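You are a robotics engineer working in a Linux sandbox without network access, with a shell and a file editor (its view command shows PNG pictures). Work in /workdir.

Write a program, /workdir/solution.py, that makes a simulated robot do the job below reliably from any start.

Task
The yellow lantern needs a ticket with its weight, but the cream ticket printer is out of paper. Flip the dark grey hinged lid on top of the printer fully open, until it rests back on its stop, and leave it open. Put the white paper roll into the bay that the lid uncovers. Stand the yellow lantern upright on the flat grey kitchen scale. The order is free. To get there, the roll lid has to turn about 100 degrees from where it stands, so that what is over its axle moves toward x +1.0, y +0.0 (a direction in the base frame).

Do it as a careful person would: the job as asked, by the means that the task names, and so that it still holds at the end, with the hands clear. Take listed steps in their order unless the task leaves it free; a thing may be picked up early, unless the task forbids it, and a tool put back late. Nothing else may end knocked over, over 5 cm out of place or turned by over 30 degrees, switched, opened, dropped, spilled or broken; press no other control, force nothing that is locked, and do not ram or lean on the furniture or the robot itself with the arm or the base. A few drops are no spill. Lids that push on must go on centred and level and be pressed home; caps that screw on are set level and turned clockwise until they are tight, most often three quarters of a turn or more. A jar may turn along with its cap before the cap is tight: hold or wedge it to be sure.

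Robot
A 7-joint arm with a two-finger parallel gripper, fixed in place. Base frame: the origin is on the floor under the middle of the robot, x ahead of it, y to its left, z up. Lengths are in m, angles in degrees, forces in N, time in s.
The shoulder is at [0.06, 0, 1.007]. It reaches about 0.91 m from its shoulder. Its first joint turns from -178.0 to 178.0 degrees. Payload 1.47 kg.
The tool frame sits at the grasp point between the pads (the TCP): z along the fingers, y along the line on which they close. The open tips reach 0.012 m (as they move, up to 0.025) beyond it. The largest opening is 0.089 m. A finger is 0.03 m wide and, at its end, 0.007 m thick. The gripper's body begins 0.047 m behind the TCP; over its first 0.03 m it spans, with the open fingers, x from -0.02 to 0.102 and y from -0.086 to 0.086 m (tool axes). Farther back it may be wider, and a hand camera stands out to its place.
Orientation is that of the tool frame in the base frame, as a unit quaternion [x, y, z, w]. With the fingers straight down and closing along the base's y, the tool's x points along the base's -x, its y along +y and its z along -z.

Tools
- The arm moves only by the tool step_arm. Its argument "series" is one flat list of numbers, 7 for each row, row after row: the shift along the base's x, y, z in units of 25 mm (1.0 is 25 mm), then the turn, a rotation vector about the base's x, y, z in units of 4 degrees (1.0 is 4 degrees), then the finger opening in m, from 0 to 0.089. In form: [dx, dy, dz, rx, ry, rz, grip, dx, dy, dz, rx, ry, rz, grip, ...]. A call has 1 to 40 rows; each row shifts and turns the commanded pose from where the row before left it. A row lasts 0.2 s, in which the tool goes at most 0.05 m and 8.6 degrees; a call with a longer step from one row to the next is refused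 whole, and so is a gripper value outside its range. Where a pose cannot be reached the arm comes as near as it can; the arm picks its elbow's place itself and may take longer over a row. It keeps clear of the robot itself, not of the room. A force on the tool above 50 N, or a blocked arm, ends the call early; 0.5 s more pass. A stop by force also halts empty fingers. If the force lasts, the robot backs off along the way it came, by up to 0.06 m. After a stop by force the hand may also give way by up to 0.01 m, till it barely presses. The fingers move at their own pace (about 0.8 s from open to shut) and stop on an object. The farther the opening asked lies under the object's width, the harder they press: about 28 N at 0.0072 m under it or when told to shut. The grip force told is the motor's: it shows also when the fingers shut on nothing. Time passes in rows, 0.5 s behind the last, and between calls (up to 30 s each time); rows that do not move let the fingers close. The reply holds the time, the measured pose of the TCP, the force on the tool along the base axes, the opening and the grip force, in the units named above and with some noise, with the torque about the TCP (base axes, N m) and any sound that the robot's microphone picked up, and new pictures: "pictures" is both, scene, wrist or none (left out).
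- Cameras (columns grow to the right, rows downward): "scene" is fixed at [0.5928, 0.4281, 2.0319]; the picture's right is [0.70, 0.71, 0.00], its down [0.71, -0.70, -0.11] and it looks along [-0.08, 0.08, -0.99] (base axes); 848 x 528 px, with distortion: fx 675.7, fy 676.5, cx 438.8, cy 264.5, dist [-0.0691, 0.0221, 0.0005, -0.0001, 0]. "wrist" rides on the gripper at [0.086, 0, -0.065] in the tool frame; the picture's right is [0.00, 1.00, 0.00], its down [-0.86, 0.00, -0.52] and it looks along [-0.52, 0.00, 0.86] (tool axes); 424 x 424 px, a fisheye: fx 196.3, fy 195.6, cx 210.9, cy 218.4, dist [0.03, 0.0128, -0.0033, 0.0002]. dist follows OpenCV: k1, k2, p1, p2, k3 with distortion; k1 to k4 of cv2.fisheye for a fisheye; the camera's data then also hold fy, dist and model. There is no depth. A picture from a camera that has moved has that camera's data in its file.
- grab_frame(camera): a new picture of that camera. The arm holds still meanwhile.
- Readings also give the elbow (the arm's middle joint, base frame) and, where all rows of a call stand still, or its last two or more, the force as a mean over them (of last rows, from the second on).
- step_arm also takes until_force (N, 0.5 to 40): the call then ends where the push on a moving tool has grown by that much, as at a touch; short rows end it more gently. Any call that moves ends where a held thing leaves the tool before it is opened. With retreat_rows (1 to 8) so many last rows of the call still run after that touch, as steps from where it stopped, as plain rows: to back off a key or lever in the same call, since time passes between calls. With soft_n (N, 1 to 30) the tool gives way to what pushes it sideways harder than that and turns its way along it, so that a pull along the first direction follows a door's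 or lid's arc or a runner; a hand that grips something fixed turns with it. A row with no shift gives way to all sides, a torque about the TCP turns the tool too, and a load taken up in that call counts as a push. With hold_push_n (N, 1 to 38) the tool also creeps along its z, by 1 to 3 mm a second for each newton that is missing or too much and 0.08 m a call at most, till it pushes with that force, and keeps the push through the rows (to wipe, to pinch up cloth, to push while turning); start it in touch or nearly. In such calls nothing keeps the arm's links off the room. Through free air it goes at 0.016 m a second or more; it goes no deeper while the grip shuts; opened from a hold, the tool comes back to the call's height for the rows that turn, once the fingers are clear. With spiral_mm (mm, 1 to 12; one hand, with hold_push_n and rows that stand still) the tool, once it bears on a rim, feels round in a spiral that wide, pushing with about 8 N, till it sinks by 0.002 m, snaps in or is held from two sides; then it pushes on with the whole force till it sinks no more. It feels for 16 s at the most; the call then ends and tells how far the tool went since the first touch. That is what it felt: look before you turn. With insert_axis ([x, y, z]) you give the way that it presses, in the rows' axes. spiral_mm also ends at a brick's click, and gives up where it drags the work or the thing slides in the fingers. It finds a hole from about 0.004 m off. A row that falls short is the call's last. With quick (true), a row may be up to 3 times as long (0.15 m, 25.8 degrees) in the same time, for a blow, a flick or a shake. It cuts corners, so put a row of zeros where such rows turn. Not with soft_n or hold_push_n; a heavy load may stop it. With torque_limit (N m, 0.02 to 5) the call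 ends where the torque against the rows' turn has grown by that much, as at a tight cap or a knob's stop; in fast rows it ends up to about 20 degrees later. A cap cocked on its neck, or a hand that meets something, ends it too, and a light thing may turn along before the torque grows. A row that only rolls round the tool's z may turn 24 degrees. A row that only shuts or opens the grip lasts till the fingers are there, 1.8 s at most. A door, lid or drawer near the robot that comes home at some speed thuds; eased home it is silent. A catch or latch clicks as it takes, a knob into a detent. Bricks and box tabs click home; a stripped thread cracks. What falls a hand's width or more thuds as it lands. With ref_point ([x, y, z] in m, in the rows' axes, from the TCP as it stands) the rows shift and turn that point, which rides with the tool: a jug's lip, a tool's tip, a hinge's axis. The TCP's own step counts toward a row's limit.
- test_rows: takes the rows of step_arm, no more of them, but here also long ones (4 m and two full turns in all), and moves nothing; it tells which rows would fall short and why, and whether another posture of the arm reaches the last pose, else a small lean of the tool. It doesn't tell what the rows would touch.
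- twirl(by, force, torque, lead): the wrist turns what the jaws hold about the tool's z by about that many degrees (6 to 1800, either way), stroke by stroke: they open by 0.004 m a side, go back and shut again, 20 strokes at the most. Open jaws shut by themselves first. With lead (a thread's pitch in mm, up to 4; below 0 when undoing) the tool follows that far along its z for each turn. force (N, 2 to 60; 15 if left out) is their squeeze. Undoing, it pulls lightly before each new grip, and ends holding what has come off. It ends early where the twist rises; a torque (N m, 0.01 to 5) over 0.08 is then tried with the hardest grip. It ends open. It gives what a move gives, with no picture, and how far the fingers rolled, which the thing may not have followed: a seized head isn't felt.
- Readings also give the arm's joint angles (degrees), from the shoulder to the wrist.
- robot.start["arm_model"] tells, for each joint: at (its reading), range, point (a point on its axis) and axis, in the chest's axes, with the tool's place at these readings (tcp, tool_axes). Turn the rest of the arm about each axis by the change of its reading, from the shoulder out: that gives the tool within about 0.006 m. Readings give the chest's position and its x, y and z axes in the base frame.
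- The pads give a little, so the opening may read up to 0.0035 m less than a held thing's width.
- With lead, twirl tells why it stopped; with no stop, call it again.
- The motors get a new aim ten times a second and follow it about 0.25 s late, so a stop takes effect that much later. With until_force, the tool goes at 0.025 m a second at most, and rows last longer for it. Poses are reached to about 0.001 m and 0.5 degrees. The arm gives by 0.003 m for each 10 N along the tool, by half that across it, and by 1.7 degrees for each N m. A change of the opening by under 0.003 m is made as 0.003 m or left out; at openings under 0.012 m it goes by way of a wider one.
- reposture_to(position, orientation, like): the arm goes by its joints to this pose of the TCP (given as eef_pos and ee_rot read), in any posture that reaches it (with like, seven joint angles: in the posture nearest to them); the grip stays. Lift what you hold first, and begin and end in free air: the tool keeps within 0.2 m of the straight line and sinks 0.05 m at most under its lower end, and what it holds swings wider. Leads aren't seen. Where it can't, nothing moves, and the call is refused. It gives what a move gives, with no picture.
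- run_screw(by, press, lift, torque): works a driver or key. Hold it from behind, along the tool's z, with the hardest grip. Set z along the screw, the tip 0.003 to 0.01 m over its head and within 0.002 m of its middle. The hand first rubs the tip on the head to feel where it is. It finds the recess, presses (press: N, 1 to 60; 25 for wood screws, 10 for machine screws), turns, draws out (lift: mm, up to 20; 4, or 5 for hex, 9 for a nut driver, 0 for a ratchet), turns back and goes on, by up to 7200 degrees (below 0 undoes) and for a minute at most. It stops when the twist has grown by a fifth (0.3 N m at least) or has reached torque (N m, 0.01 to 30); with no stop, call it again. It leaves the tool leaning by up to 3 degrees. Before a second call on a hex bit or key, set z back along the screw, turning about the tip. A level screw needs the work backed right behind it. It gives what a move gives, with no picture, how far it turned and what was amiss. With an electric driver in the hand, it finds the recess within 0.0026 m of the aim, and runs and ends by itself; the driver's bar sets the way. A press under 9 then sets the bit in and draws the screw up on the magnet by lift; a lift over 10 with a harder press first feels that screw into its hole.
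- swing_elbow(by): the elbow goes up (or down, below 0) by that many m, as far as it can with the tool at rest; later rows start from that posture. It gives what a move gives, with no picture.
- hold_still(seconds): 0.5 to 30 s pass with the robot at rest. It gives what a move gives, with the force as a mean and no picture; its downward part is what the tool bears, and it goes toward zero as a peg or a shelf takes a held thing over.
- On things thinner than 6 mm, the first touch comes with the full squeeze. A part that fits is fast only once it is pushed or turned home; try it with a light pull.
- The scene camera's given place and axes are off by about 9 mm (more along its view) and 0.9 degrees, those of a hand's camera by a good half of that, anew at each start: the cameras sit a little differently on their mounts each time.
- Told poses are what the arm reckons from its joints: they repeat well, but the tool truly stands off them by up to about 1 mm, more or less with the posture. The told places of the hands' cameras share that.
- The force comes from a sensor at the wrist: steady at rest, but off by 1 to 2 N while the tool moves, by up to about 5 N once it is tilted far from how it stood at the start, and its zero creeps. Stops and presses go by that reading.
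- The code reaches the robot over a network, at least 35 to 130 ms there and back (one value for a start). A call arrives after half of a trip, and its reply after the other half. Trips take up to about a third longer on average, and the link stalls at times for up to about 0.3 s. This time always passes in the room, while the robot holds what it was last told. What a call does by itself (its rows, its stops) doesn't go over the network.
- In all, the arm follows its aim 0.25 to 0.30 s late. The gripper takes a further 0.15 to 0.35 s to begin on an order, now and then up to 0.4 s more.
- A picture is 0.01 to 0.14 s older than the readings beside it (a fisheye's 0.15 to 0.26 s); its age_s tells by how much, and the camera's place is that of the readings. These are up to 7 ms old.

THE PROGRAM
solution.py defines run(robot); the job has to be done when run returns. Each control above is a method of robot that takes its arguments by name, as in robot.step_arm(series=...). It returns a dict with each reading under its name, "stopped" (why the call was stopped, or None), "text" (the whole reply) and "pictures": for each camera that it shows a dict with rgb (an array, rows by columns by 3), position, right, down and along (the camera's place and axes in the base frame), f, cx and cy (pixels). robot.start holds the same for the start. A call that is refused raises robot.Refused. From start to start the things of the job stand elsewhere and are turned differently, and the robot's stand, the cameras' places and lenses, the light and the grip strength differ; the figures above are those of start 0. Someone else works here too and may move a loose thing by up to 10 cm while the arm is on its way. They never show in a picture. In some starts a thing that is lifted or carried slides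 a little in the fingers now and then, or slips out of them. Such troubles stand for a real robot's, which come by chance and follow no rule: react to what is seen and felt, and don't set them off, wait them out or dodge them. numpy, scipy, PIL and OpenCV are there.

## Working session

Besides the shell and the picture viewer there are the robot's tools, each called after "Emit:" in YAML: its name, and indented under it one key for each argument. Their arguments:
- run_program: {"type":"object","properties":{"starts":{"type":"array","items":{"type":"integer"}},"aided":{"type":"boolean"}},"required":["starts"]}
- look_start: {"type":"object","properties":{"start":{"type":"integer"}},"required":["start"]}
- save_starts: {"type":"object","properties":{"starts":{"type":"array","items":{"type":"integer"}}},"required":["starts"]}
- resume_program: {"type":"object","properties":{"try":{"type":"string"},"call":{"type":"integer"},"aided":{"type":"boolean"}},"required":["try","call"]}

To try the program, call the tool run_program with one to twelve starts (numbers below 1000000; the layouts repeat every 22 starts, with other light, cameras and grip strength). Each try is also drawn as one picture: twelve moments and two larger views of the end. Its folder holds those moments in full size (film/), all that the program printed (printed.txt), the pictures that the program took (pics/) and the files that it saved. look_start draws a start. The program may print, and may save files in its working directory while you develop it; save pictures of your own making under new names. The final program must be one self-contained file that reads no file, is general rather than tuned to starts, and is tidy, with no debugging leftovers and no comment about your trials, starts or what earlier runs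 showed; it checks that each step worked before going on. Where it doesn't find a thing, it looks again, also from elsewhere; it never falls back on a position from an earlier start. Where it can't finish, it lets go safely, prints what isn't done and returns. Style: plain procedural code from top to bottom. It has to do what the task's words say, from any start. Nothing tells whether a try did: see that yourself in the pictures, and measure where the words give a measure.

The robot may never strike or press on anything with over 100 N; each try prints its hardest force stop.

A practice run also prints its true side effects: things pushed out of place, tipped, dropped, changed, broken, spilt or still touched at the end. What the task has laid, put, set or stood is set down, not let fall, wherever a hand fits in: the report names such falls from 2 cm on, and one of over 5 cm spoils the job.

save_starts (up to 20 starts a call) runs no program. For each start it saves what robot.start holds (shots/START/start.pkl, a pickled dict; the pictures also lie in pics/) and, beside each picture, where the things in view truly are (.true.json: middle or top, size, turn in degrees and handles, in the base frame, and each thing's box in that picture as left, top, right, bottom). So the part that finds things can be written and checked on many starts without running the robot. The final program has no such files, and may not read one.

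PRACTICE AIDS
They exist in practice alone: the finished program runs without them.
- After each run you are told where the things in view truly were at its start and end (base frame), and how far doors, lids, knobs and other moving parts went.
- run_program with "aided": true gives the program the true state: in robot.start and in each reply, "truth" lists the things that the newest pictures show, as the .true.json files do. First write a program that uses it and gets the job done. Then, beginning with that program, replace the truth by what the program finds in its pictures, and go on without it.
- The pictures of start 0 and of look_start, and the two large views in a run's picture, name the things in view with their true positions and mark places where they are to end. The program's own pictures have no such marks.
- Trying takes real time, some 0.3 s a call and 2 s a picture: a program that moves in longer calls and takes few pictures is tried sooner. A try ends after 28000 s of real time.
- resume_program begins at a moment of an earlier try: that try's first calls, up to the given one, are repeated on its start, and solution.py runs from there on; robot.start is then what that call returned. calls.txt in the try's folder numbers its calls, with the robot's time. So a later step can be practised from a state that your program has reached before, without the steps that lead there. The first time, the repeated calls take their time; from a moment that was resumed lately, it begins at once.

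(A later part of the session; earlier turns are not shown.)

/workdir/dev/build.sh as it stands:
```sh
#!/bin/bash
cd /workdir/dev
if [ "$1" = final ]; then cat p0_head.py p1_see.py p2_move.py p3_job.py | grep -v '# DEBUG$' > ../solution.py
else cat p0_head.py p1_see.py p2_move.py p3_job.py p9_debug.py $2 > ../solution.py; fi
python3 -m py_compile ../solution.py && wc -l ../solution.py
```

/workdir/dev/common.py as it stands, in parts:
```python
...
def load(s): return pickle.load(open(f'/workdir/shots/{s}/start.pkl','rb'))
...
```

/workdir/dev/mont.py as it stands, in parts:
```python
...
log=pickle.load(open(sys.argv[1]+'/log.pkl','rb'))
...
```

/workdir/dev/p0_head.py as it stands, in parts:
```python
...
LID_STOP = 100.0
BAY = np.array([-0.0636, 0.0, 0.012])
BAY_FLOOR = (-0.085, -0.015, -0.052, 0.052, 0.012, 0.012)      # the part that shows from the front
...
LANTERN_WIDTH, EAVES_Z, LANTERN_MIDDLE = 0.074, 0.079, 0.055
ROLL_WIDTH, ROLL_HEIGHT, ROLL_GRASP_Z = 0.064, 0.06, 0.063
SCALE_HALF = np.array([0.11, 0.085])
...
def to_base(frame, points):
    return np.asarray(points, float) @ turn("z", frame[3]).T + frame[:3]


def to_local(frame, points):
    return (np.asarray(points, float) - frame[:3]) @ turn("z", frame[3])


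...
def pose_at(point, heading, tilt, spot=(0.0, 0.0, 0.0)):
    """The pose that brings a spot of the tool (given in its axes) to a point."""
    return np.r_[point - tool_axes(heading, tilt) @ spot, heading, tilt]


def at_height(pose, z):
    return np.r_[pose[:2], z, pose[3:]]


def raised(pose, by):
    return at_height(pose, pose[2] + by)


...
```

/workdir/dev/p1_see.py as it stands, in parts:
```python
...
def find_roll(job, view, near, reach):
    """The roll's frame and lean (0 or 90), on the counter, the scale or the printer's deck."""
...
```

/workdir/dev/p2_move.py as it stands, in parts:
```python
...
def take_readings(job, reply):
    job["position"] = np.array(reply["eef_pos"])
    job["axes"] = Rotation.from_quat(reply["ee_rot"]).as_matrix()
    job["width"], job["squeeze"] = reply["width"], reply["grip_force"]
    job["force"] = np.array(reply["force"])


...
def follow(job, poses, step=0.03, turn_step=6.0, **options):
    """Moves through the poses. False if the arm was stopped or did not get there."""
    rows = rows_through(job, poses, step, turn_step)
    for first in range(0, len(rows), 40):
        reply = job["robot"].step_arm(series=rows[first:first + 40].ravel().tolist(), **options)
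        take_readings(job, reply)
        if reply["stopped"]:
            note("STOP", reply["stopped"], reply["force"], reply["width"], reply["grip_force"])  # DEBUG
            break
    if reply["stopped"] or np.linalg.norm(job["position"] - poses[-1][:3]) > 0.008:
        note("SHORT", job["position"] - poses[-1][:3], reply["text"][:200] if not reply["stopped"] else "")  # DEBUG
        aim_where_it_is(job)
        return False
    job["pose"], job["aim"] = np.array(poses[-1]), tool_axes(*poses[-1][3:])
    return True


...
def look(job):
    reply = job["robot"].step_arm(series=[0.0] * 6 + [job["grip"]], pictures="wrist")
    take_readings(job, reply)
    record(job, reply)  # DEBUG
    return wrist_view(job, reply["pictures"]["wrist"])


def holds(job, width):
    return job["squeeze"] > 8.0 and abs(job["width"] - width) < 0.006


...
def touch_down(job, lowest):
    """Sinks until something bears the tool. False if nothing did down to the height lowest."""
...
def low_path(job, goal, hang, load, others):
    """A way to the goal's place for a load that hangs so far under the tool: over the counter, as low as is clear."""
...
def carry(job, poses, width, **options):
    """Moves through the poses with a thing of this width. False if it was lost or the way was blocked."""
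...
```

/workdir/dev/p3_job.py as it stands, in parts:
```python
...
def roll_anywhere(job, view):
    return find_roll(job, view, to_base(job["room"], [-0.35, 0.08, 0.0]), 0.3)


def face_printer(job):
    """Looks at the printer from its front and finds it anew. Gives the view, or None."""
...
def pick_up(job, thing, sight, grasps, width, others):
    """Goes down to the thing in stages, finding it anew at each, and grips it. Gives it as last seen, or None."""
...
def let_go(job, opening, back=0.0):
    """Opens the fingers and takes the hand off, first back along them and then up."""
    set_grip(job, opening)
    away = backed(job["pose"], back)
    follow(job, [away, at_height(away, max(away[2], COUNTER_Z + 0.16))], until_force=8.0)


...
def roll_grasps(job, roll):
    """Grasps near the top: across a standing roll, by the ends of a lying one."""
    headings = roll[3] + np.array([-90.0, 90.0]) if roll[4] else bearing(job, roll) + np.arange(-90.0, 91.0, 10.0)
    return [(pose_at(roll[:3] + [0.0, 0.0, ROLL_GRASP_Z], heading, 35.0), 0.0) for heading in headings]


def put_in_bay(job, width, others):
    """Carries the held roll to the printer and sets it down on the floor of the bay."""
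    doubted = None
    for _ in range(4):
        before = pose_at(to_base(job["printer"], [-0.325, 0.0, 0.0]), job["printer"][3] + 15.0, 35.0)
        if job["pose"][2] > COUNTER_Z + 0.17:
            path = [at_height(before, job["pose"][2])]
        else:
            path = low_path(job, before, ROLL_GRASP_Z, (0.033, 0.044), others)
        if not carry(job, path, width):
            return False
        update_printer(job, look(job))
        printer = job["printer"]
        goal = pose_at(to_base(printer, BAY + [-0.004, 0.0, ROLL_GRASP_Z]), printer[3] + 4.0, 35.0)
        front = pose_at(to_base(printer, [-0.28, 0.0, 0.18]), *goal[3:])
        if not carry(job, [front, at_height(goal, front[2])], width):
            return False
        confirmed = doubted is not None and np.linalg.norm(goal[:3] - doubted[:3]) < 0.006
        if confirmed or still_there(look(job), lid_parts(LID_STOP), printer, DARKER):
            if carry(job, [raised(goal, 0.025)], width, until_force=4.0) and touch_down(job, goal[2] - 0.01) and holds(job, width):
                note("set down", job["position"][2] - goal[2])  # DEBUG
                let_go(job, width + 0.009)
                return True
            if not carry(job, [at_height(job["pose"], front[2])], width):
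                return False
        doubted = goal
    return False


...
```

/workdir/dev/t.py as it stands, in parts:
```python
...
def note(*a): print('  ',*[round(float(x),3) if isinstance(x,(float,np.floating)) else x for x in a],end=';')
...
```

```bash
cd /workdir && grep -E "^[0-9]+ |STOP.*left|stage" runs/009_start4/dbg.txt | cut -c1-250 | sed -n 18,75p; cat runs/009_start4/calls.txt | sed -n 48,75p | cut -c1-150
```

```text
13 face_printer t 83.0 [-0.21  -0.002  0.2  ] 5 45 [10, 8, -10, 102, -41, 42, 65] 0.0885 0.1 [('ticket', [0.543, -0.14, 0.93], -134.0, 0), ('yellow', [0.843, 0.181, 0.985], -77.0, 0)]
14 face_printer t 99.0 [-0.21  -0.002  0.201] 5 45 [3, 7, -3, 102, -43, 42, 66] 0.0889 0.1 [('ticket', [0.543, -0.14, 0.93], -134.0, 0), ('yellow', [0.843, 0.181, 0.985], -77.0, 0)]
15 face_printer t 101.3 [-0.209 -0.002  0.2  ] 5 45 [3, 7, -3, 102, -43, 42, 66] 0.0889 0.0 [('ticket', [0.543, -0.14, 0.93], -134.0, 0), ('yellow', [0.843, 0.181, 0.985], -77.0, 0)]
16 survey t 105.7 [-0.4 -0.   0.3] 52 25 [10, -12, -2, 100, 0, 67, 0] 0.0889 0.1 [('ticket', [0.543, -0.14, 0.93], -134.0, 0), ('yellow', [0.843, 0.181, 0.985], -77.0, 0)]
17 pick_up t 110.4 [-0.264 -0.156  0.168] 29 35 [-4, -19, -12, 133, -7, 30, 5] 0.0889 0.1 [('ticket', [0.543, -0.14, 0.93], -134.0, 0), ('yellow', [0.843, 0.181, 0.985], -77.0, 0)]
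   stage 0 0.0
18 pick_up t 113.5 [-0.265 -0.156  0.134] 29 35 [-4, -17, -12, 138, -7, 24, 6] 0.0889 0.1 [('ticket', [0.543, -0.14, 0.93], -134.0, 0), ('yellow', [0.843, 0.181, 0.985], -77.0, 0)]
   stage 1 0.0
19 pick_up t 116.6 [-0.265 -0.157  0.099] 29 35 [-4, -14, -12, 141, -8, 17, 6] 0.0889 0.0 [('ticket', [0.543, -0.14, 0.93], -134.0, 0), ('yellow', [0.843, 0.181, 0.985], -77.0, 0)]
   stage 2 0.002
20 pick_up t 119.7 [-0.263 -0.158  0.064] 29 35 [-4, -10, -13, 144, -7, 10, 5] 0.0889 0.0 [('ticket', [0.543, -0.14, 0.93], -134.0, 0), ('yellow', [0.843, 0.181, 0.985], -77.0, 0)]
   stage 3 0.0028
   STOP stopped in row 9: the held thing left the tool; the commanded pose is now the measured one [2.1, 0.2, 0.6] 0.0521 0.0
21 face_printer t 131.3 [-0.208 -0.003  0.2  ] 5 45 [-8, 8, 9, 102, -45, 43, 67] 0.0889 0.1 [('ticket', [0.569, -0.098, 0.93], -144.0, 0), ('yellow', [0.843, 0.181, 0.985], -77.0, 0)]
22 survey t 135.7 [-0.4  0.   0.3] 52 25 [-1, -12, 8, 101, 2, 66, -1] 0.0889 0.1 [('ticket', [0.569, -0.098, 0.93], -144.0, 0), ('yellow', [0.843, 0.181, 0.985], -77.0, 0)]
23 pick_up t 140.3 [-0.276 -0.109  0.168] 34 35 [-10, -15, -1, 131, -1, 29, 1] 0.0889 0.1 [('ticket', [0.569, -0.098, 0.93], -144.0, 0), ('yellow', [0.843, 0.181, 0.985], -77.0, 0)]
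   stage 0 0.0
24 pick_up t 143.4 [-0.276 -0.108  0.133] 34 35 [-10, -13, -1, 135, -1, 23, 1] 0.0889 0.0 [('ticket', [0.569, -0.098, 0.93], -144.0, 0), ('yellow', [0.843, 0.181, 0.985], -77.0, 0)]
   stage 1 0.0028
25 pick_up t 146.4 [-0.276 -0.111  0.098] 34 35 [-10, -11, -1, 139, -1, 17, 0] 0.0889 0.0 [('ticket', [0.569, -0.098, 0.93], -144.0, 0), ('yellow', [0.843, 0.181, 0.985], -77.0, 0)]
   stage 2 0.0
26 pick_up t 149.5 [-0.276 -0.111  0.063] 34 35 [-10, -7, -1, 141, -1, 11, 0] 0.0889 0.0 [('ticket', [0.569, -0.098, 0.93], -144.0, 0), ('yellow', [0.843, 0.181, 0.985], -77.0, 0)]
   stage 3 0.0
   STOP stopped in row 5: the held thing left the tool; the commanded pose is now the measured one [1.9, 0.0, 0.7] 0.0521 0.1
27 face_printer t 161.9 [-0.209 -0.002  0.2  ] 5 45 [-14, 8, 15, 102, -46, 44, 67] 0.0889 0.1 [('ticket', [0.566, -0.099, 0.93], -141.0, 0), ('yellow', [0.843, 0.181, 0.985], -77.0, 0)]
28 survey t 166.2 [-0.4    0.     0.299] 52 25 [-7, -12, 13, 101, 4, 66, -2] 0.0889 0.2 [('ticket', [0.566, -0.099, 0.93], -141.0, 0), ('yellow', [0.843, 0.181, 0.985], -77.0, 0)]
29 pick_up t 170.9 [-0.279 -0.112  0.167] 34 35 [-15, -16, 4, 132, 2, 29, -2] 0.0889 0.0 [('ticket', [0.566, -0.099, 0.93], -141.0, 0), ('yellow', [0.843, 0.181, 0.985], -77.0, 0)]
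   stage 0 0.002
30 pick_up t 174.0 [-0.278 -0.113  0.133] 34 35 [-15, -14, 4, 135, 2, 23, -2] 0.0889 0.0 [('ticket', [0.566, -0.099, 0.93], -141.0, 0), ('yellow', [0.843, 0.181, 0.985], -77.0, 0)]
   stage 1 0.0
31 pick_up t 177.1 [-0.277 -0.113  0.097] 34 35 [-15, -11, 4, 139, 2, 17, -2] 0.0889 0.1 [('ticket', [0.566, -0.099, 0.93], -141.0, 0), ('yellow', [0.843, 0.181, 0.985], -77.0, 0)]
   stage 2 0.0
32 pick_up t 180.1 [-0.277 -0.113  0.063] 34 35 [-15, -8, 4, 142, 2, 11, -2] 0.0889 0.1 [('ticket', [0.566, -0.099, 0.93], -141.0, 0), ('yellow', [0.843, 0.181, 0.985], -77.0, 0)]
   stage 3 0.0
   STOP stopped in row 6: the held thing left the tool; the commanded pose is now the measured one [2.2, -0.5, 0.1] 0.0521 0.0
33 face_printer t 191.3 [-0.208 -0.002  0.2  ] 5 45 [-20, 8, 22, 101, -47, 44, 68] 0.0889 0.0 [('ticket', [0.566, -0.098, 0.93], -137.0, 0), ('yellow', [0.843, 0.181, 0.985], -77.0, 0)]
34 survey t 195.7 [-0.4  0.   0.3] 52 25 [-14, -13, 18, 100, 5, 67, -4] 0.0889 0.1 [('ticket', [0.566, -0.098, 0.93], -137.0, 0), ('yellow', [0.843, 0.181, 0.985], -77.0, 0)]
35 pick_up t 200.2 [-0.279 -0.11   0.168] 34 35 [-20, -16, 9, 131, 6, 30, -5] 0.0889 0.1 [('ticket', [0.566, -0.098, 0.93], -137.0, 0), ('yellow', [0.843, 0.181, 0.985], -77.0, 0)]
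   stage 0 0.002
36 pick_up t 203.3 [-0.278 -0.111  0.133] 34 35 [-20, -14, 9, 135, 6, 24, -4] 0.0889 0.1 [('ticket', [0.566, -0.098, 0.93], -137.0, 0), ('yellow', [0.843, 0.181, 0.985], -77.0, 0)]
   stage 1 0.0
37 pick_up t 206.3 [-0.278 -0.111  0.098] 34 35 [-20, -11, 9, 139, 6, 18, -4] 0.0889 0.1 [('ticket', [0.566, -0.098, 0.93], -137.0, 0), ('yellow', [0.843, 0.181, 0.985], -77.0, 0)]
   stage 2 0.0
38 pick_up t 209.4 [-0.278 -0.112  0.063] 34 35 [-20, -8, 9, 142, 5, 11, -4] 0.0889 0.1 [('ticket', [0.566, -0.098, 0.93], -137.0, 0), ('yellow', [0.843, 0.181, 0.985], -77.0, 0)]
   stage 3 0.0
39 put_in_bay t 214.5 [-0.323 -0.002  0.104] 15 35 [-28, -2, 34, 124, -35, 33, 61] 0.0631 27.9 [('ticket', [0.612, 0.012, 0.97], -155.0, 0), ('yellow', [0.843, 0.181, 0.985], -77.0, 0)]
40 put_in_bay t 219.4 [-0.065 -0.002  0.18 ] 4 35 [-25, 40, 30, 57, -44, 61, 48] 0.0631 27.7 [('ticket', [0.795, -0.169, 1.047], -167.0, 0), ('yellow', [0.843, 0.181, 0.985], -77.0, 0)]
41 face_printer t 235.4 [-0.208 -0.002  0.2  ] 5 45 [-28, 9, 31, 101, -49, 45, 69] 0.0889 0.1 [('ticket', [0.795, -0.169, 0.942], -166.0, 0), ('yellow', [0.843, 0.181, 0.985], -77.0, 0)]
42 survey t 239.7 [-0.4 -0.   0.3] 52 25 [-26, -14, 28, 100, 9, 67, -6] 0.0889 0.0 [('ticket', [0.795, -0.169, 0.942], -166.0, 0), ('yellow', [0.843, 0.181, 0.985], -77.0, 0)]
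43 face_printer t 244.3 [-0.209 -0.003  0.2  ] 5 45 [-32, 9, 35, 101, -49, 46, 69] 0.0889 0.1 [('ticket', [0.795, -0.169, 0.942], -166.0, 0), ('yellow', [0.843, 0.181, 0.985], -77.0, 0)]
44 face_printer t 246.6 [-0.209 -0.003  0.2  ] 5 45 [-32, 9, 35, 101, -49, 46, 69] 0.0889 0.0 [('ticket', [0.795, -0.169, 0.942], -166.0, 0), ('yellow', [0.843, 0.181, 0.985], -77.0, 0)]
48 85.3 s step_arm
49 91.0 s step_arm
50 93.6 s step_arm
51 94.8 s step_arm
52 98.2 s step_arm
53 99.0 s step_arm
54 100.5 s step_arm
55 101.3 s step_arm
56 104.9 s step_arm
57 105.7 s step_arm
58 106.5 s step_arm
59 106.6 s test_rows
60 109.6 s step_arm
61 110.4 s step_arm
62 112.7 s step_arm
63 113.5 s step_arm
64 115.8 s step_arm
65 116.6 s step_arm
66 118.8 s step_arm
67 119.7 s step_arm
68 121.3 s step_arm
69 123.6 s step_arm
70 125.2 s step_arm
71 128.2 s step_arm
72 130.5 s step_arm
73 131.3 s step_arm
74 134.9 s step_arm
75 135.7 s step_arm
```

View /workdir/runs/009_start4/film.png

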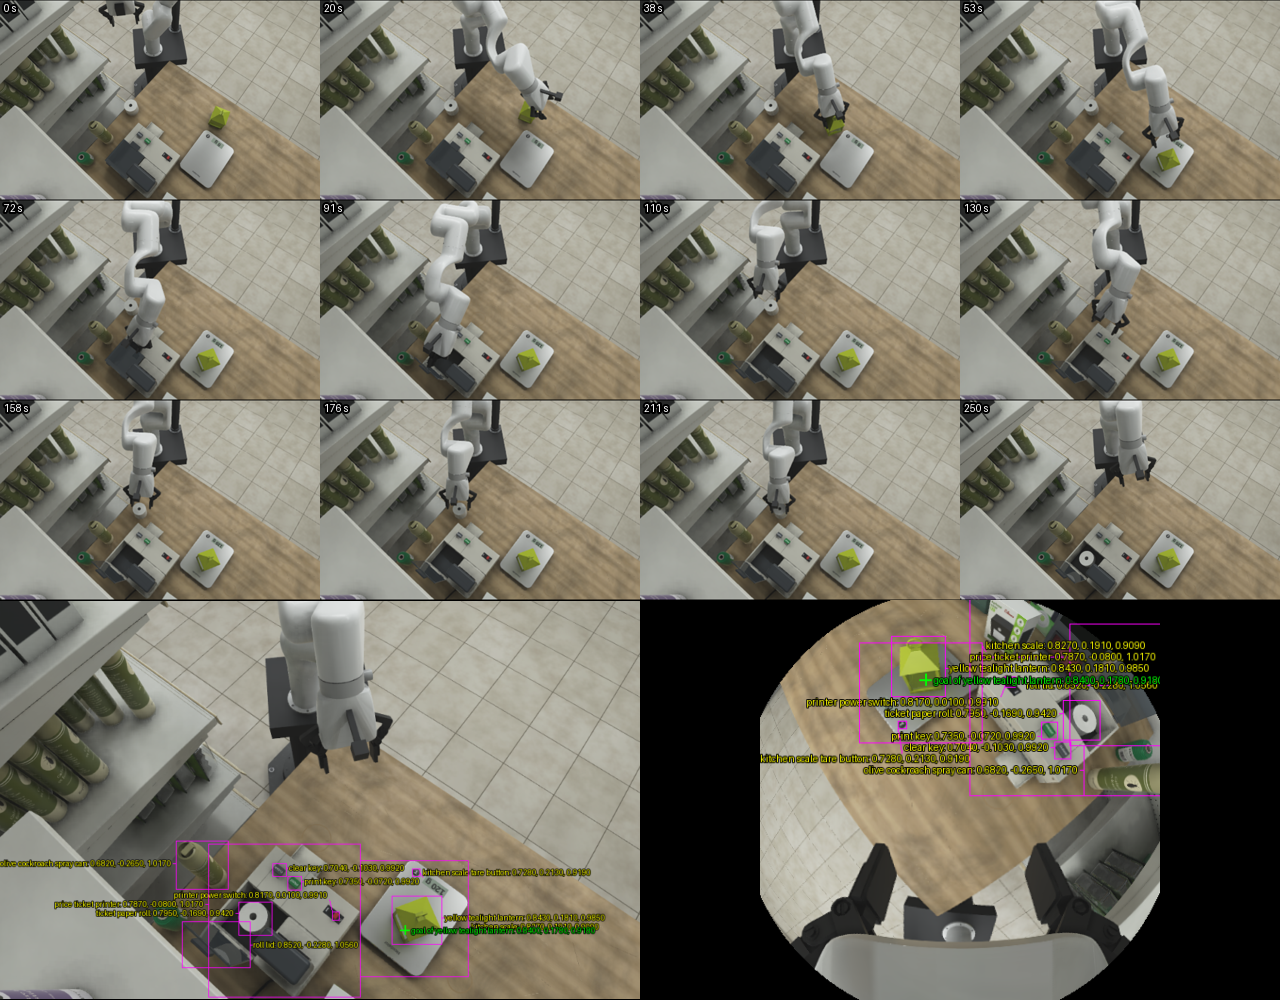

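```bash
cd /workdir && grep -E "^[0-9]+ |STOP.*left" runs/009_start1/dbg.txt | cut -c1-200 | sed -n 14,28p; python3 dev/mont.py runs/009_start4 wrist 21,27,39,40,41,42 1.0 3; python3 - <<'E'
import pickle
L=pickle.load(open('/workdir/runs/009_start4/log.pkl','rb'))
print([(i,c['tag']) for i,c in enumerate(L)][36:44])
E
cat dev/mont.py; ls runs/009_start4/pics | head
```

```text
14 face_printer t 102.0 [-0.211  0.003  0.2  ] 4 45 [-5, 1, 11, 108, -46, 46, 71] 0.0889 0.1 [('ticket', [0.503, -0.064, 0.93], -11.0, 0), ('yellow', [0.804, 0.214, 0.985], 106.0, 0)]
15 face_printer t 104.5 [-0.21   0.002  0.2  ] 5 45 [-5, 1, 11, 108, -46, 46, 71] 0.0889 0.0 [('ticket', [0.503, -0.064, 0.93], -11.0, 0), ('yellow', [0.804, 0.214, 0.985], 106.0, 0)]
16 survey t 109.3 [-0.401  0.     0.3  ] 57 25 [9, -18, 3, 106, 1, 67, 0] 0.0889 0.2 [('ticket', [0.503, -0.064, 0.93], -11.0, 0), ('yellow', [0.804, 0.214, 0.985], 106.0, 0)]
17 pick_up t 114.2 [-0.297 -0.129  0.169] 37 35 [-3, -30, -5, 143, -5, 33, 4] 0.0889 0.1 [('ticket', [0.503, -0.064, 0.93], -11.0, 0), ('yellow', [0.804, 0.214, 0.985], 106.0, 0)]
18 pick_up t 117.3 [-0.297 -0.129  0.134] 37 35 [-3, -29, -5, 147, -6, 26, 4] 0.0889 0.0 [('ticket', [0.503, -0.064, 0.93], -11.0, 0), ('yellow', [0.804, 0.214, 0.985], 106.0, 0)]
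19 pick_up t 120.5 [-0.296 -0.128  0.098] 37 35 [-4, -25, -5, 151, -6, 20, 5] 0.0889 0.1 [('ticket', [0.503, -0.064, 0.93], -11.0, 0), ('yellow', [0.804, 0.214, 0.985], 106.0, 0)]
20 pick_up t 123.7 [-0.296 -0.128  0.064] 37 35 [-4, -22, -5, 154, -6, 12, 5] 0.0889 0.2 [('ticket', [0.503, -0.064, 0.93], -11.0, 0), ('yellow', [0.804, 0.214, 0.985], 106.0, 0)]
21 put_in_bay t 129.6 [-0.325  0.003  0.104] 15 35 [-21, -9, 32, 130, -32, 35, 64] 0.0634 27.9 [('ticket', [0.575, 0.051, 0.969], -38.0, 0), ('yellow', [0.804, 0.214, 0.985], 106.0, 0)]
   STOP stopped in row 6: the held thing left the tool; the commanded pose is now the measured one [0.0, -0.7, 1.8] 0.0515 0.0
22 face_printer t 137.0 [-0.209  0.001  0.2  ] 5 45 [-24, 1, 30, 108, -46, 46, 71] 0.0889 0.1 [('ticket', [0.589, 0.034, 0.933], -51.0, 6), ('yellow', [0.804, 0.214, 0.985], 106.0, 0)]
23 pick_up t 142.0 [-0.309  0.001  0.168] 49 35 [-9, -14, 12, 129, 6, 30, -4] 0.0889 0.1 [('ticket', [0.589, 0.034, 0.933], -51.0, 6), ('yellow', [0.804, 0.214, 0.985], 106.0, 0)]
24 pick_up t 145.2 [-0.307  0.     0.133] 49 35 [-9, -12, 12, 133, 6, 24, -4] 0.0889 0.1 [('ticket', [0.589, 0.034, 0.933], -51.0, 6), ('yellow', [0.804, 0.214, 0.985], 106.0, 0)]
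25 pick_up t 148.4 [-0.307 -0.     0.098] 49 35 [-8, -9, 13, 137, 5, 18, -4] 0.0889 0.1 [('ticket', [0.589, 0.034, 0.933], -51.0, 6), ('yellow', [0.804, 0.214, 0.985], 106.0, 0)]
26 pick_up t 151.6 [-0.307 -0.     0.063] 49 35 [-9, -6, 13, 140, 4, 11, -3] 0.0889 0.1 [('ticket', [0.589, 0.034, 0.933], -51.0, 6), ('yellow', [0.804, 0.214, 0.985], 106.0, 0)]
27 put_in_bay t 156.9 [-0.324  0.003  0.103] 15 35 [-25, -9, 35, 130, -31, 35, 64] 0.0644 28.7 [('ticket', [0.578, 0.047, 0.973], -86.0, 6), ('yellow', [0.804, 0.214, 0.985], 106.0, 0)]
[(36, 'pick_up'), (37, 'pick_up'), (38, 'pick_up'), (39, 'put_in_bay'), (40, 'put_in_bay'), (41, 'face_printer'), (42, 'survey'), (43, 'face_printer')]
import pickle,sys,cv2,numpy as np
log=pickle.load(open(sys.argv[1]+'/log.pkl','rb'))
name=sys.argv[2]; idx=[int(x) for x in sys.argv[3].split(',')] if len(sys.argv)>3 and sys.argv[3]!='all' else None
sc=float(sys.argv[4]) if len(sys.argv)>4 else 1; cols=int(sys.argv[5]) if len(sys.argv)>5 else 4
ims=[]
for i,c in enumerate(log):
    if c['name']!=name or (idx and i not in idx): continue
    im=cv2.resize(np.ascontiguousarray(c['rgb'][:,:,::-1]),None,fx=sc,fy=sc,interpolation=cv2.INTER_CUBIC)
    im=(255*(im/255.)**0.75).astype(np.uint8)
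    cv2.putText(im,f"{i} {c.get('tag','')}"[:30],(5,18),0,0.55,(0,255,255),1);ims.append(im)
while len(ims)%cols: ims.append(ims[0]*0)
cv2.imwrite('/workdir/dev/m.png',np.vstack([np.hstack(ims[i:i+cols]) for i in range(0,len(ims),cols)]))
000_scene.json
000_scene.png
000_wrist.json
000_wrist.png
002_wrist.json
002_wrist.png
005_wrist.json
005_wrist.png
007_wrist.json
007_wrist.png
```

View /workdir/dev/m.png

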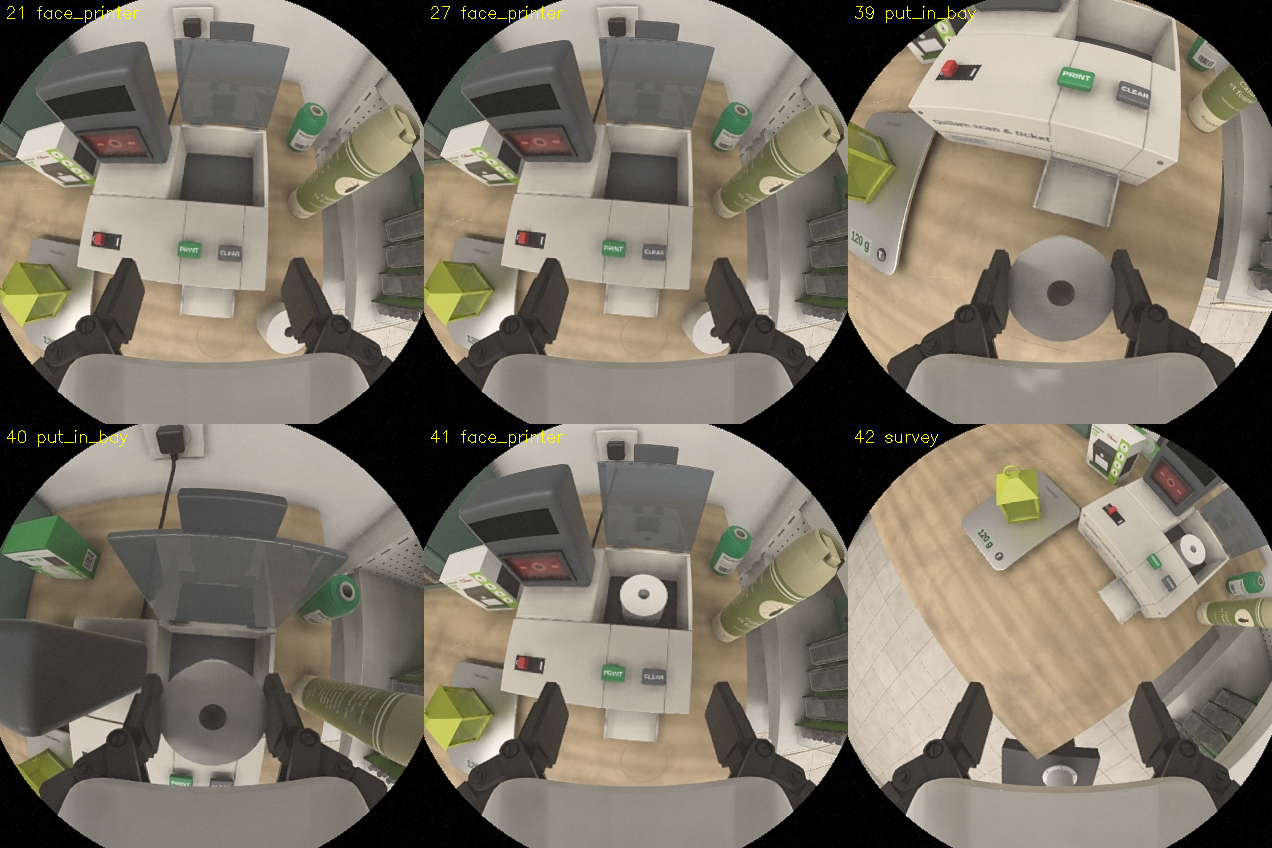

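```bash
cd /workdir/dev && cat > x1.py <<'E'
def restore(robot,path,i):
    job=dict(pickle.load(open('/workdir/runs/'+path+'/log.pkl','rb'))[i]['job']);job['robot']=robot
    take_readings(job,robot.start);return job
def tell(job,tag):
    r=job['robot'].step_arm(series=[0.0]*6+[job['grip']],pictures='wrist');take_readings(job,r)
    t=[t for t in r['truth'] if t['name']=='ticket paper roll']
    print(tag,r['t'],'w',job['width'],[(np.round(np.array(x['centre'])-job['position'],3),x['tilt']) for x in t])
def run(robot):
    global ROLL_GRASP_Z
    job=restore(robot,'009_start4',16)
    ROLL_GRASP_Z=0.04
    roll=roll_anywhere(job,look(job))
    roll=pick_up(job,roll,lambda view,last:find_roll(job,view,last,0.12),lambda roll:roll_grasps(job,roll),ROLL_WIDTH,[])
    tell(job,'grip')
    P=job['printer']
    before=pose_at(to_base(P,[-0.325,0,0]),P[3]+15,35)
    print(carry(job,low_path(job,before,ROLL_GRASP_Z,(0.033,0.044),[]),ROLL_WIDTH));tell(job,'before')
    low=job['pose'].copy()
    goal=pose_at(to_base(P,[-0.0676,0,0.17]),P[3]+4,35);front=pose_at(to_base(P,[-0.28,0,0.17]),*goal[3:])
    if holds(job,ROLL_WIDTH): print(carry(job,[front,goal],ROLL_WIDTH));tell(job,'over')
    if holds(job,ROLL_WIDTH):
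        print(carry(job,[at_height(goal,1.01)],ROLL_WIDTH,until_force=4.0),touch_down(job,0.945));tell(job,'down');print(to_local(P,job['position']))
        let_go(job,0.07)
E
./build.sh debug x1.py
```

```text
1068 ../solution.py
```

Emit:
resume_program:
  try: "009_start4"
  call: 57
  aided: true

```text
start 4: the program ran to its end; ended at 131 s after 17 calls; force stops 0; side effects: none; picture: runs/010_start4/film.png
truly, at the start (base frame, m): roll lid middle [0.793, -0.169, 0.99], turned to -0.0 degrees (shut 0.0, open 100.0); ticket paper roll middle [0.543, -0.14, 0.93], turned -134.0 degrees; yellow tealight lantern middle [0.652, 0.276, 0.967], turned -31.0 degrees; kitchen scale pan top [0.84, 0.178, 0.918], turned -135.0 degrees; olive cockroach spray can middle [0.315, -0.382, 1.215], turned -153.0 degrees; olive cockroach spray can middle [0.324, -0.458, 1.215], turned -133.0 degrees; solar wall light box middle [0.394, -0.377, 1.523], turned -135.0 degrees; olive cockroach spray can middle [0.47, -0.478, 1.215], turned -151.0 degrees; solar wall light box middle [0.434, -0.413, 1.523], turned -134.0 degrees; olive cockroach spray can middle [0.333, -0.526, 1.215], turned -148.0 degrees; olive cockroach spray can middle [0.43, -0.519, 1.215], turned -124.0 degrees; olive cockroach spray can middle [0.281, -0.542, 1.215], turned -148.0 degrees
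truly, at the end (base frame, m): roll lid middle [0.852, -0.228, 1.056], turned to 100.0 degrees (shut 0.0, open 100.0); ticket paper roll middle [0.619, 0.003, 0.93], turned -158.0 degrees; printer roll bay top [0.801, -0.172, 0.912], turned -135.0 degrees; yellow tealight lantern middle [0.843, 0.181, 0.985], turned -77.0 degrees; kitchen scale pan top [0.84, 0.178, 0.918], turned -135.0 degrees; clear key middle [0.704, -0.103, 0.992], slid to -0.0 (shut 0.0, open 0.003); print key middle [0.735, -0.072, 0.992], slid to -0.0 (shut 0.0, open 0.003); printer power switch middle [0.817, 0.01, 0.991], slid to 0.0 (shut 0.0, open 0.012); price ticket printer middle [0.787, -0.08, 1.017], turned -135.0 degrees; olive cockroach spray can middle [0.682, -0.265, 1.017], turned -135.0 degrees; kitchen scale tare button middle [0.728, 0.213, 0.919], slid to -0.0 (shut 0.0, open 0.002); kitchen scale middle [0.827, 0.191, 0.909], turned -135.0 degrees; solar wall light box middle [1.001, 0.011, 0.968], turned -131.0 degrees; green twine spool middle [0.774, -0.357, 0.95], turned -135.0 degrees; price ticket printer cord middle [1.0, -0.241, 0.946]
truly, parts that move: roll lid turns from 0 (shut) to 100 (open) degrees: -0 at the start, -0 to 100 on the way, 100 at the end; clear key slides from 0 (shut) to 3 (open) mm: -0 at the start, -0 to -0 on the way, -0 at the end; print key slides from 0 (shut) to 3 (open) mm: -0 at the start, -0 to -0 on the way, -0 at the end; printer power switch slides from 0 (shut) to 12 (open) mm: 0 at the start, 0 to 0 on the way, 0 at the end; kitchen scale tare button slides from 0 (shut) to 2 (open) mm: -0 at the start, -0 to -0 on the way, -0 at the end; top ticket cabinet drawer slides from 0 (shut) to 475 (open) mm: 0 at the start, 0 to 0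 on the way, 0 at the end; second ticket cabinet drawer slides from 0 (shut) to 475 (open) mm: 0 at the start, 0 to 0 on the way, 0 at the end; test box door turns from 0 (shut) to 115 (open) degrees: 0 at the start, 0 to 0 on the way, 0 at the end
grip 123.5 w 0.0635 [(array([-0.002,  0.001, -0.011]), 0)]
True
before 128.3 w 0.0631 [(array([ 0.003, -0.004, -0.048]), 3)]
False
over 130.7 w 0.0521 [(array([-0.015,  0.012, -0.109]), 0)]
```

```bash
cd /workdir/dev
sed -n 1,8p x1.py > xlib.py; sed -i '$d' xlib.py; cat xlib.py | tail -3; cp xlib.py x2.py; cat >> x2.py <<'E'
def run(robot):
    job=restore(robot,'009_start4',16)
    face_printer(job);P=job['printer']
    for w,dy,dx,tilt,hd in ((0.064,0,-0.004,35,0),(0.070,0,-0.004,35,0),(0.073,0,-0.004,35,4),(0.070,0.004,-0.004,35,0),(0.070,-0.004,-0.004,35,0),(0.070,0,0.006,35,0),(0.070,0,-0.004,25,0),(0.070,0,-0.004,45,0),(0.070,0,0.0,35,15)):
        job['grip']=w
        g=pose_at(to_base(P,BAY+[dx,dy,0.085]),P[3]+hd,tilt)
        ok=follow(job,[at_height(g,max(job['pose'][2],g[2])),g])
        t=touch_down(job,0.935)
        print(w,dy,dx,tilt,hd,ok,t,to_local(P,job['position']).round(4),job['width'],job['force'])
        follow(job,[g])
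    follow(job,[raised(g,0.1)])
E
./build.sh debug x2.py
```

```text
    r=job['robot'].step_arm(series=[0.0]*6+[job['grip']],pictures='wrist');take_readings(job,r)
    t=[t for t in r['truth'] if t['name']=='ticket paper roll']
    print(tag,r['t'],'w',job['width'],[(np.round(np.array(x['centre'])-job['position'],3),x['tilt']) for x in t])
1063 ../solution.py
```

Emit:
resume_program:
  try: "009_start4"
  call: 57
  aided: true

```text
start 4: the program ran to its end; ended at 186 s after 40 calls; force stops 0; side effects: none; picture: runs/011_start4/film.png
truly, at the start (base frame, m): roll lid middle [0.793, -0.169, 0.99], turned to -0.0 degrees (shut 0.0, open 100.0); ticket paper roll middle [0.543, -0.14, 0.93], turned -134.0 degrees; yellow tealight lantern middle [0.652, 0.276, 0.967], turned -31.0 degrees; kitchen scale pan top [0.84, 0.178, 0.918], turned -135.0 degrees; olive cockroach spray can middle [0.315, -0.382, 1.215], turned -153.0 degrees; olive cockroach spray can middle [0.324, -0.458, 1.215], turned -133.0 degrees; solar wall light box middle [0.394, -0.377, 1.523], turned -135.0 degrees; olive cockroach spray can middle [0.47, -0.478, 1.215], turned -151.0 degrees; solar wall light box middle [0.434, -0.413, 1.523], turned -134.0 degrees; olive cockroach spray can middle [0.333, -0.526, 1.215], turned -148.0 degrees; olive cockroach spray can middle [0.43, -0.519, 1.215], turned -124.0 degrees; olive cockroach spray can middle [0.281, -0.542, 1.215], turned -148.0 degrees
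truly, at the end (base frame, m): roll lid middle [0.852, -0.228, 1.056], turned to 100.0 degrees (shut 0.0, open 100.0); printer roll bay top [0.801, -0.172, 0.912], turned -135.0 degrees; yellow tealight lantern middle [0.843, 0.181, 0.985], turned -77.0 degrees; kitchen scale pan top [0.84, 0.178, 0.918], turned -135.0 degrees; clear key middle [0.704, -0.104, 0.992], slid to -0.0 (shut 0.0, open 0.003); print key middle [0.735, -0.072, 0.992], slid to -0.0 (shut 0.0, open 0.003); price ticket printer middle [0.787, -0.081, 1.017], turned -135.0 degrees; olive cockroach spray can middle [0.682, -0.265, 1.017], turned -135.0 degrees; printer power switch middle [0.817, 0.01, 0.991], slid to 0.0 (shut 0.0, open 0.012); green twine spool middle [0.774, -0.357, 0.95], turned -135.0 degrees; price ticket printer cord middle [1.0, -0.242, 0.946]; solar wall light box middle [1.001, 0.011, 0.968], turned -131.0 degrees; price ticket printer plug middle [1.08, -0.344, 1.03], turned -135.0 degrees; solar string light box middle [1.114, -0.102, 0.962], turned -140.0 degrees; kitchen scale middle [0.827, 0.191, 0.909], turned -135.0 degrees; kitchen scale tare button middle [0.728, 0.213, 0.919], slid to -0.0 (shut 0.0, open 0.002)
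truly, parts that move: roll lid turns from 0 (shut) to 100 (open) degrees: -0 at the start, -0 to 100 on the way, 100 at the end; clear key slides from 0 (shut) to 3 (open) mm: -0 at the start, -0 to -0 on the way, -0 at the end; print key slides from 0 (shut) to 3 (open) mm: -0 at the start, -0 to -0 on the way, -0 at the end; printer power switch slides from 0 (shut) to 12 (open) mm: 0 at the start, 0 to 0 on the way, 0 at the end; kitchen scale tare button slides from 0 (shut) to 2 (open) mm: -0 at the start, -0 to -0 on the way, -0 at the end
0.064 0 -0.004 35 0 True True [-0.0674  0.0006  0.0635] 0.0638 [1.5 0.6 1.5]
0.07 0 -0.004 35 0 True True [-0.0678  0.      0.0654] 0.0699 [1.8 0.4 1.8]
0.073 0 -0.004 35 4 True True [-0.0675 -0.      0.0672] 0.073 [2.3 0.6 1.8]
0.07 0.004 -0.004 35 0 True True [-0.068   0.0039  0.0634] 0.0699 [ 0.5 -0.1  1.5]
0.07 -0.004 -0.004 35 0 True True [-0.0677 -0.0038  0.0685] 0.0699 [2.1 0.3 1.6]
0.07 0 0.006 35 0 True True [-0.0578 -0.0003  0.0654] 0.0699 [1.6 0.4 1.4]
0.07 0 -0.004 25 0 True True [-0.0675  0.0001  0.0624] 0.0699 [1.6 0.4 1.2]
0.07 0 -0.004 45 0 True True [-0.0674 -0.0005  0.0695] 0.0699 [2.6 0.5 1.6]
0.07 0 0.0 35 15 True True [-0.0632  0.0007  0.0681] 0.0699 [2.1 0.3 1.2]
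```

```bash
cd /workdir/dev
python3 - <<'E'
import re
def sub(f,a,b):
    s=open(f).read();assert s.count(a)==1,(f,a,s.count(a));open(f,'w').write(s.replace(a,b))
sub('p0_head.py','0.064, 0.06, 0.063','0.064, 0.06, 0.056')
sub('p0_head.py','BAY = np.array([-0.0636, 0.0, 0.012])','BAY = np.array([-0.0636, 0.002, 0.012])')
sub('p3_job.py','printer[3] + 4.0, 35.0)','printer[3], 35.0)')
sub('p3_job.py','let_go(job, width + 0.009)','let_go(job, width + 0.007)')
sub('p2_move.py','''note("STOP", reply["stopped"], reply["force"], reply["width"], reply["grip_force"])''','''note("STOP", reply["t"], reply["stopped"][:50], reply["force"], reply["width"], reply["grip_force"], to_local(job["room"], job["position"]))''')
E
./build.sh debug
cat > sm.py <<'E'
import sys,re,glob,pickle,numpy as np
np.set_printoptions(precision=3,suppress=True,linewidth=200)
for d in sorted(sum([glob.glob('/workdir/runs/'+a+'*') for a in sys.argv[1:]],[]),key=lambda d:(d.split('/')[-1][:3],int(d.split('start')[1]))):
    L=open(d+'/dbg.txt').read().splitlines();out=[]
    for l in L:
        w=l.split()
        if not w: continue
        if w[0] in('set','deck','studied') : out.append(' '.join(w[:3] if w[0]!='studied' else w))
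        elif w[0]=='pushed': out.append(' '.join(w[:3]))
        elif w[0]=='STOP' and 'changed by' not in l: out.append('STOP '+' '.join(w[1:]).replace('stopped in ',''))
        elif w[0]=='SHORT' and 't:' in l: out.append(l.strip()[:40])
        elif w[0]=='stage' and float(w[2])>0.005: out.append(l.strip())
        elif w[0]=='out': out.append('oor')
    held=[]
    for c in pickle.load(open(d+'/log.pkl','rb')):
        if c['tag'] in('put_in_bay','put_on_scale'):
            for t in c['truth']:
                if t['name'][:6]==('ticket' if c['tag']=='put_in_bay' else 'yellow'): held.append(f"{t['name'][0]}{1000*(t['centre'][2]-c['p'][2]):.0f}/{t['tilt']}")
    print(d.split('/')[-1],' | '.join(out),'HELD',*held)
E
```

```text
1045 ../solution.py
```

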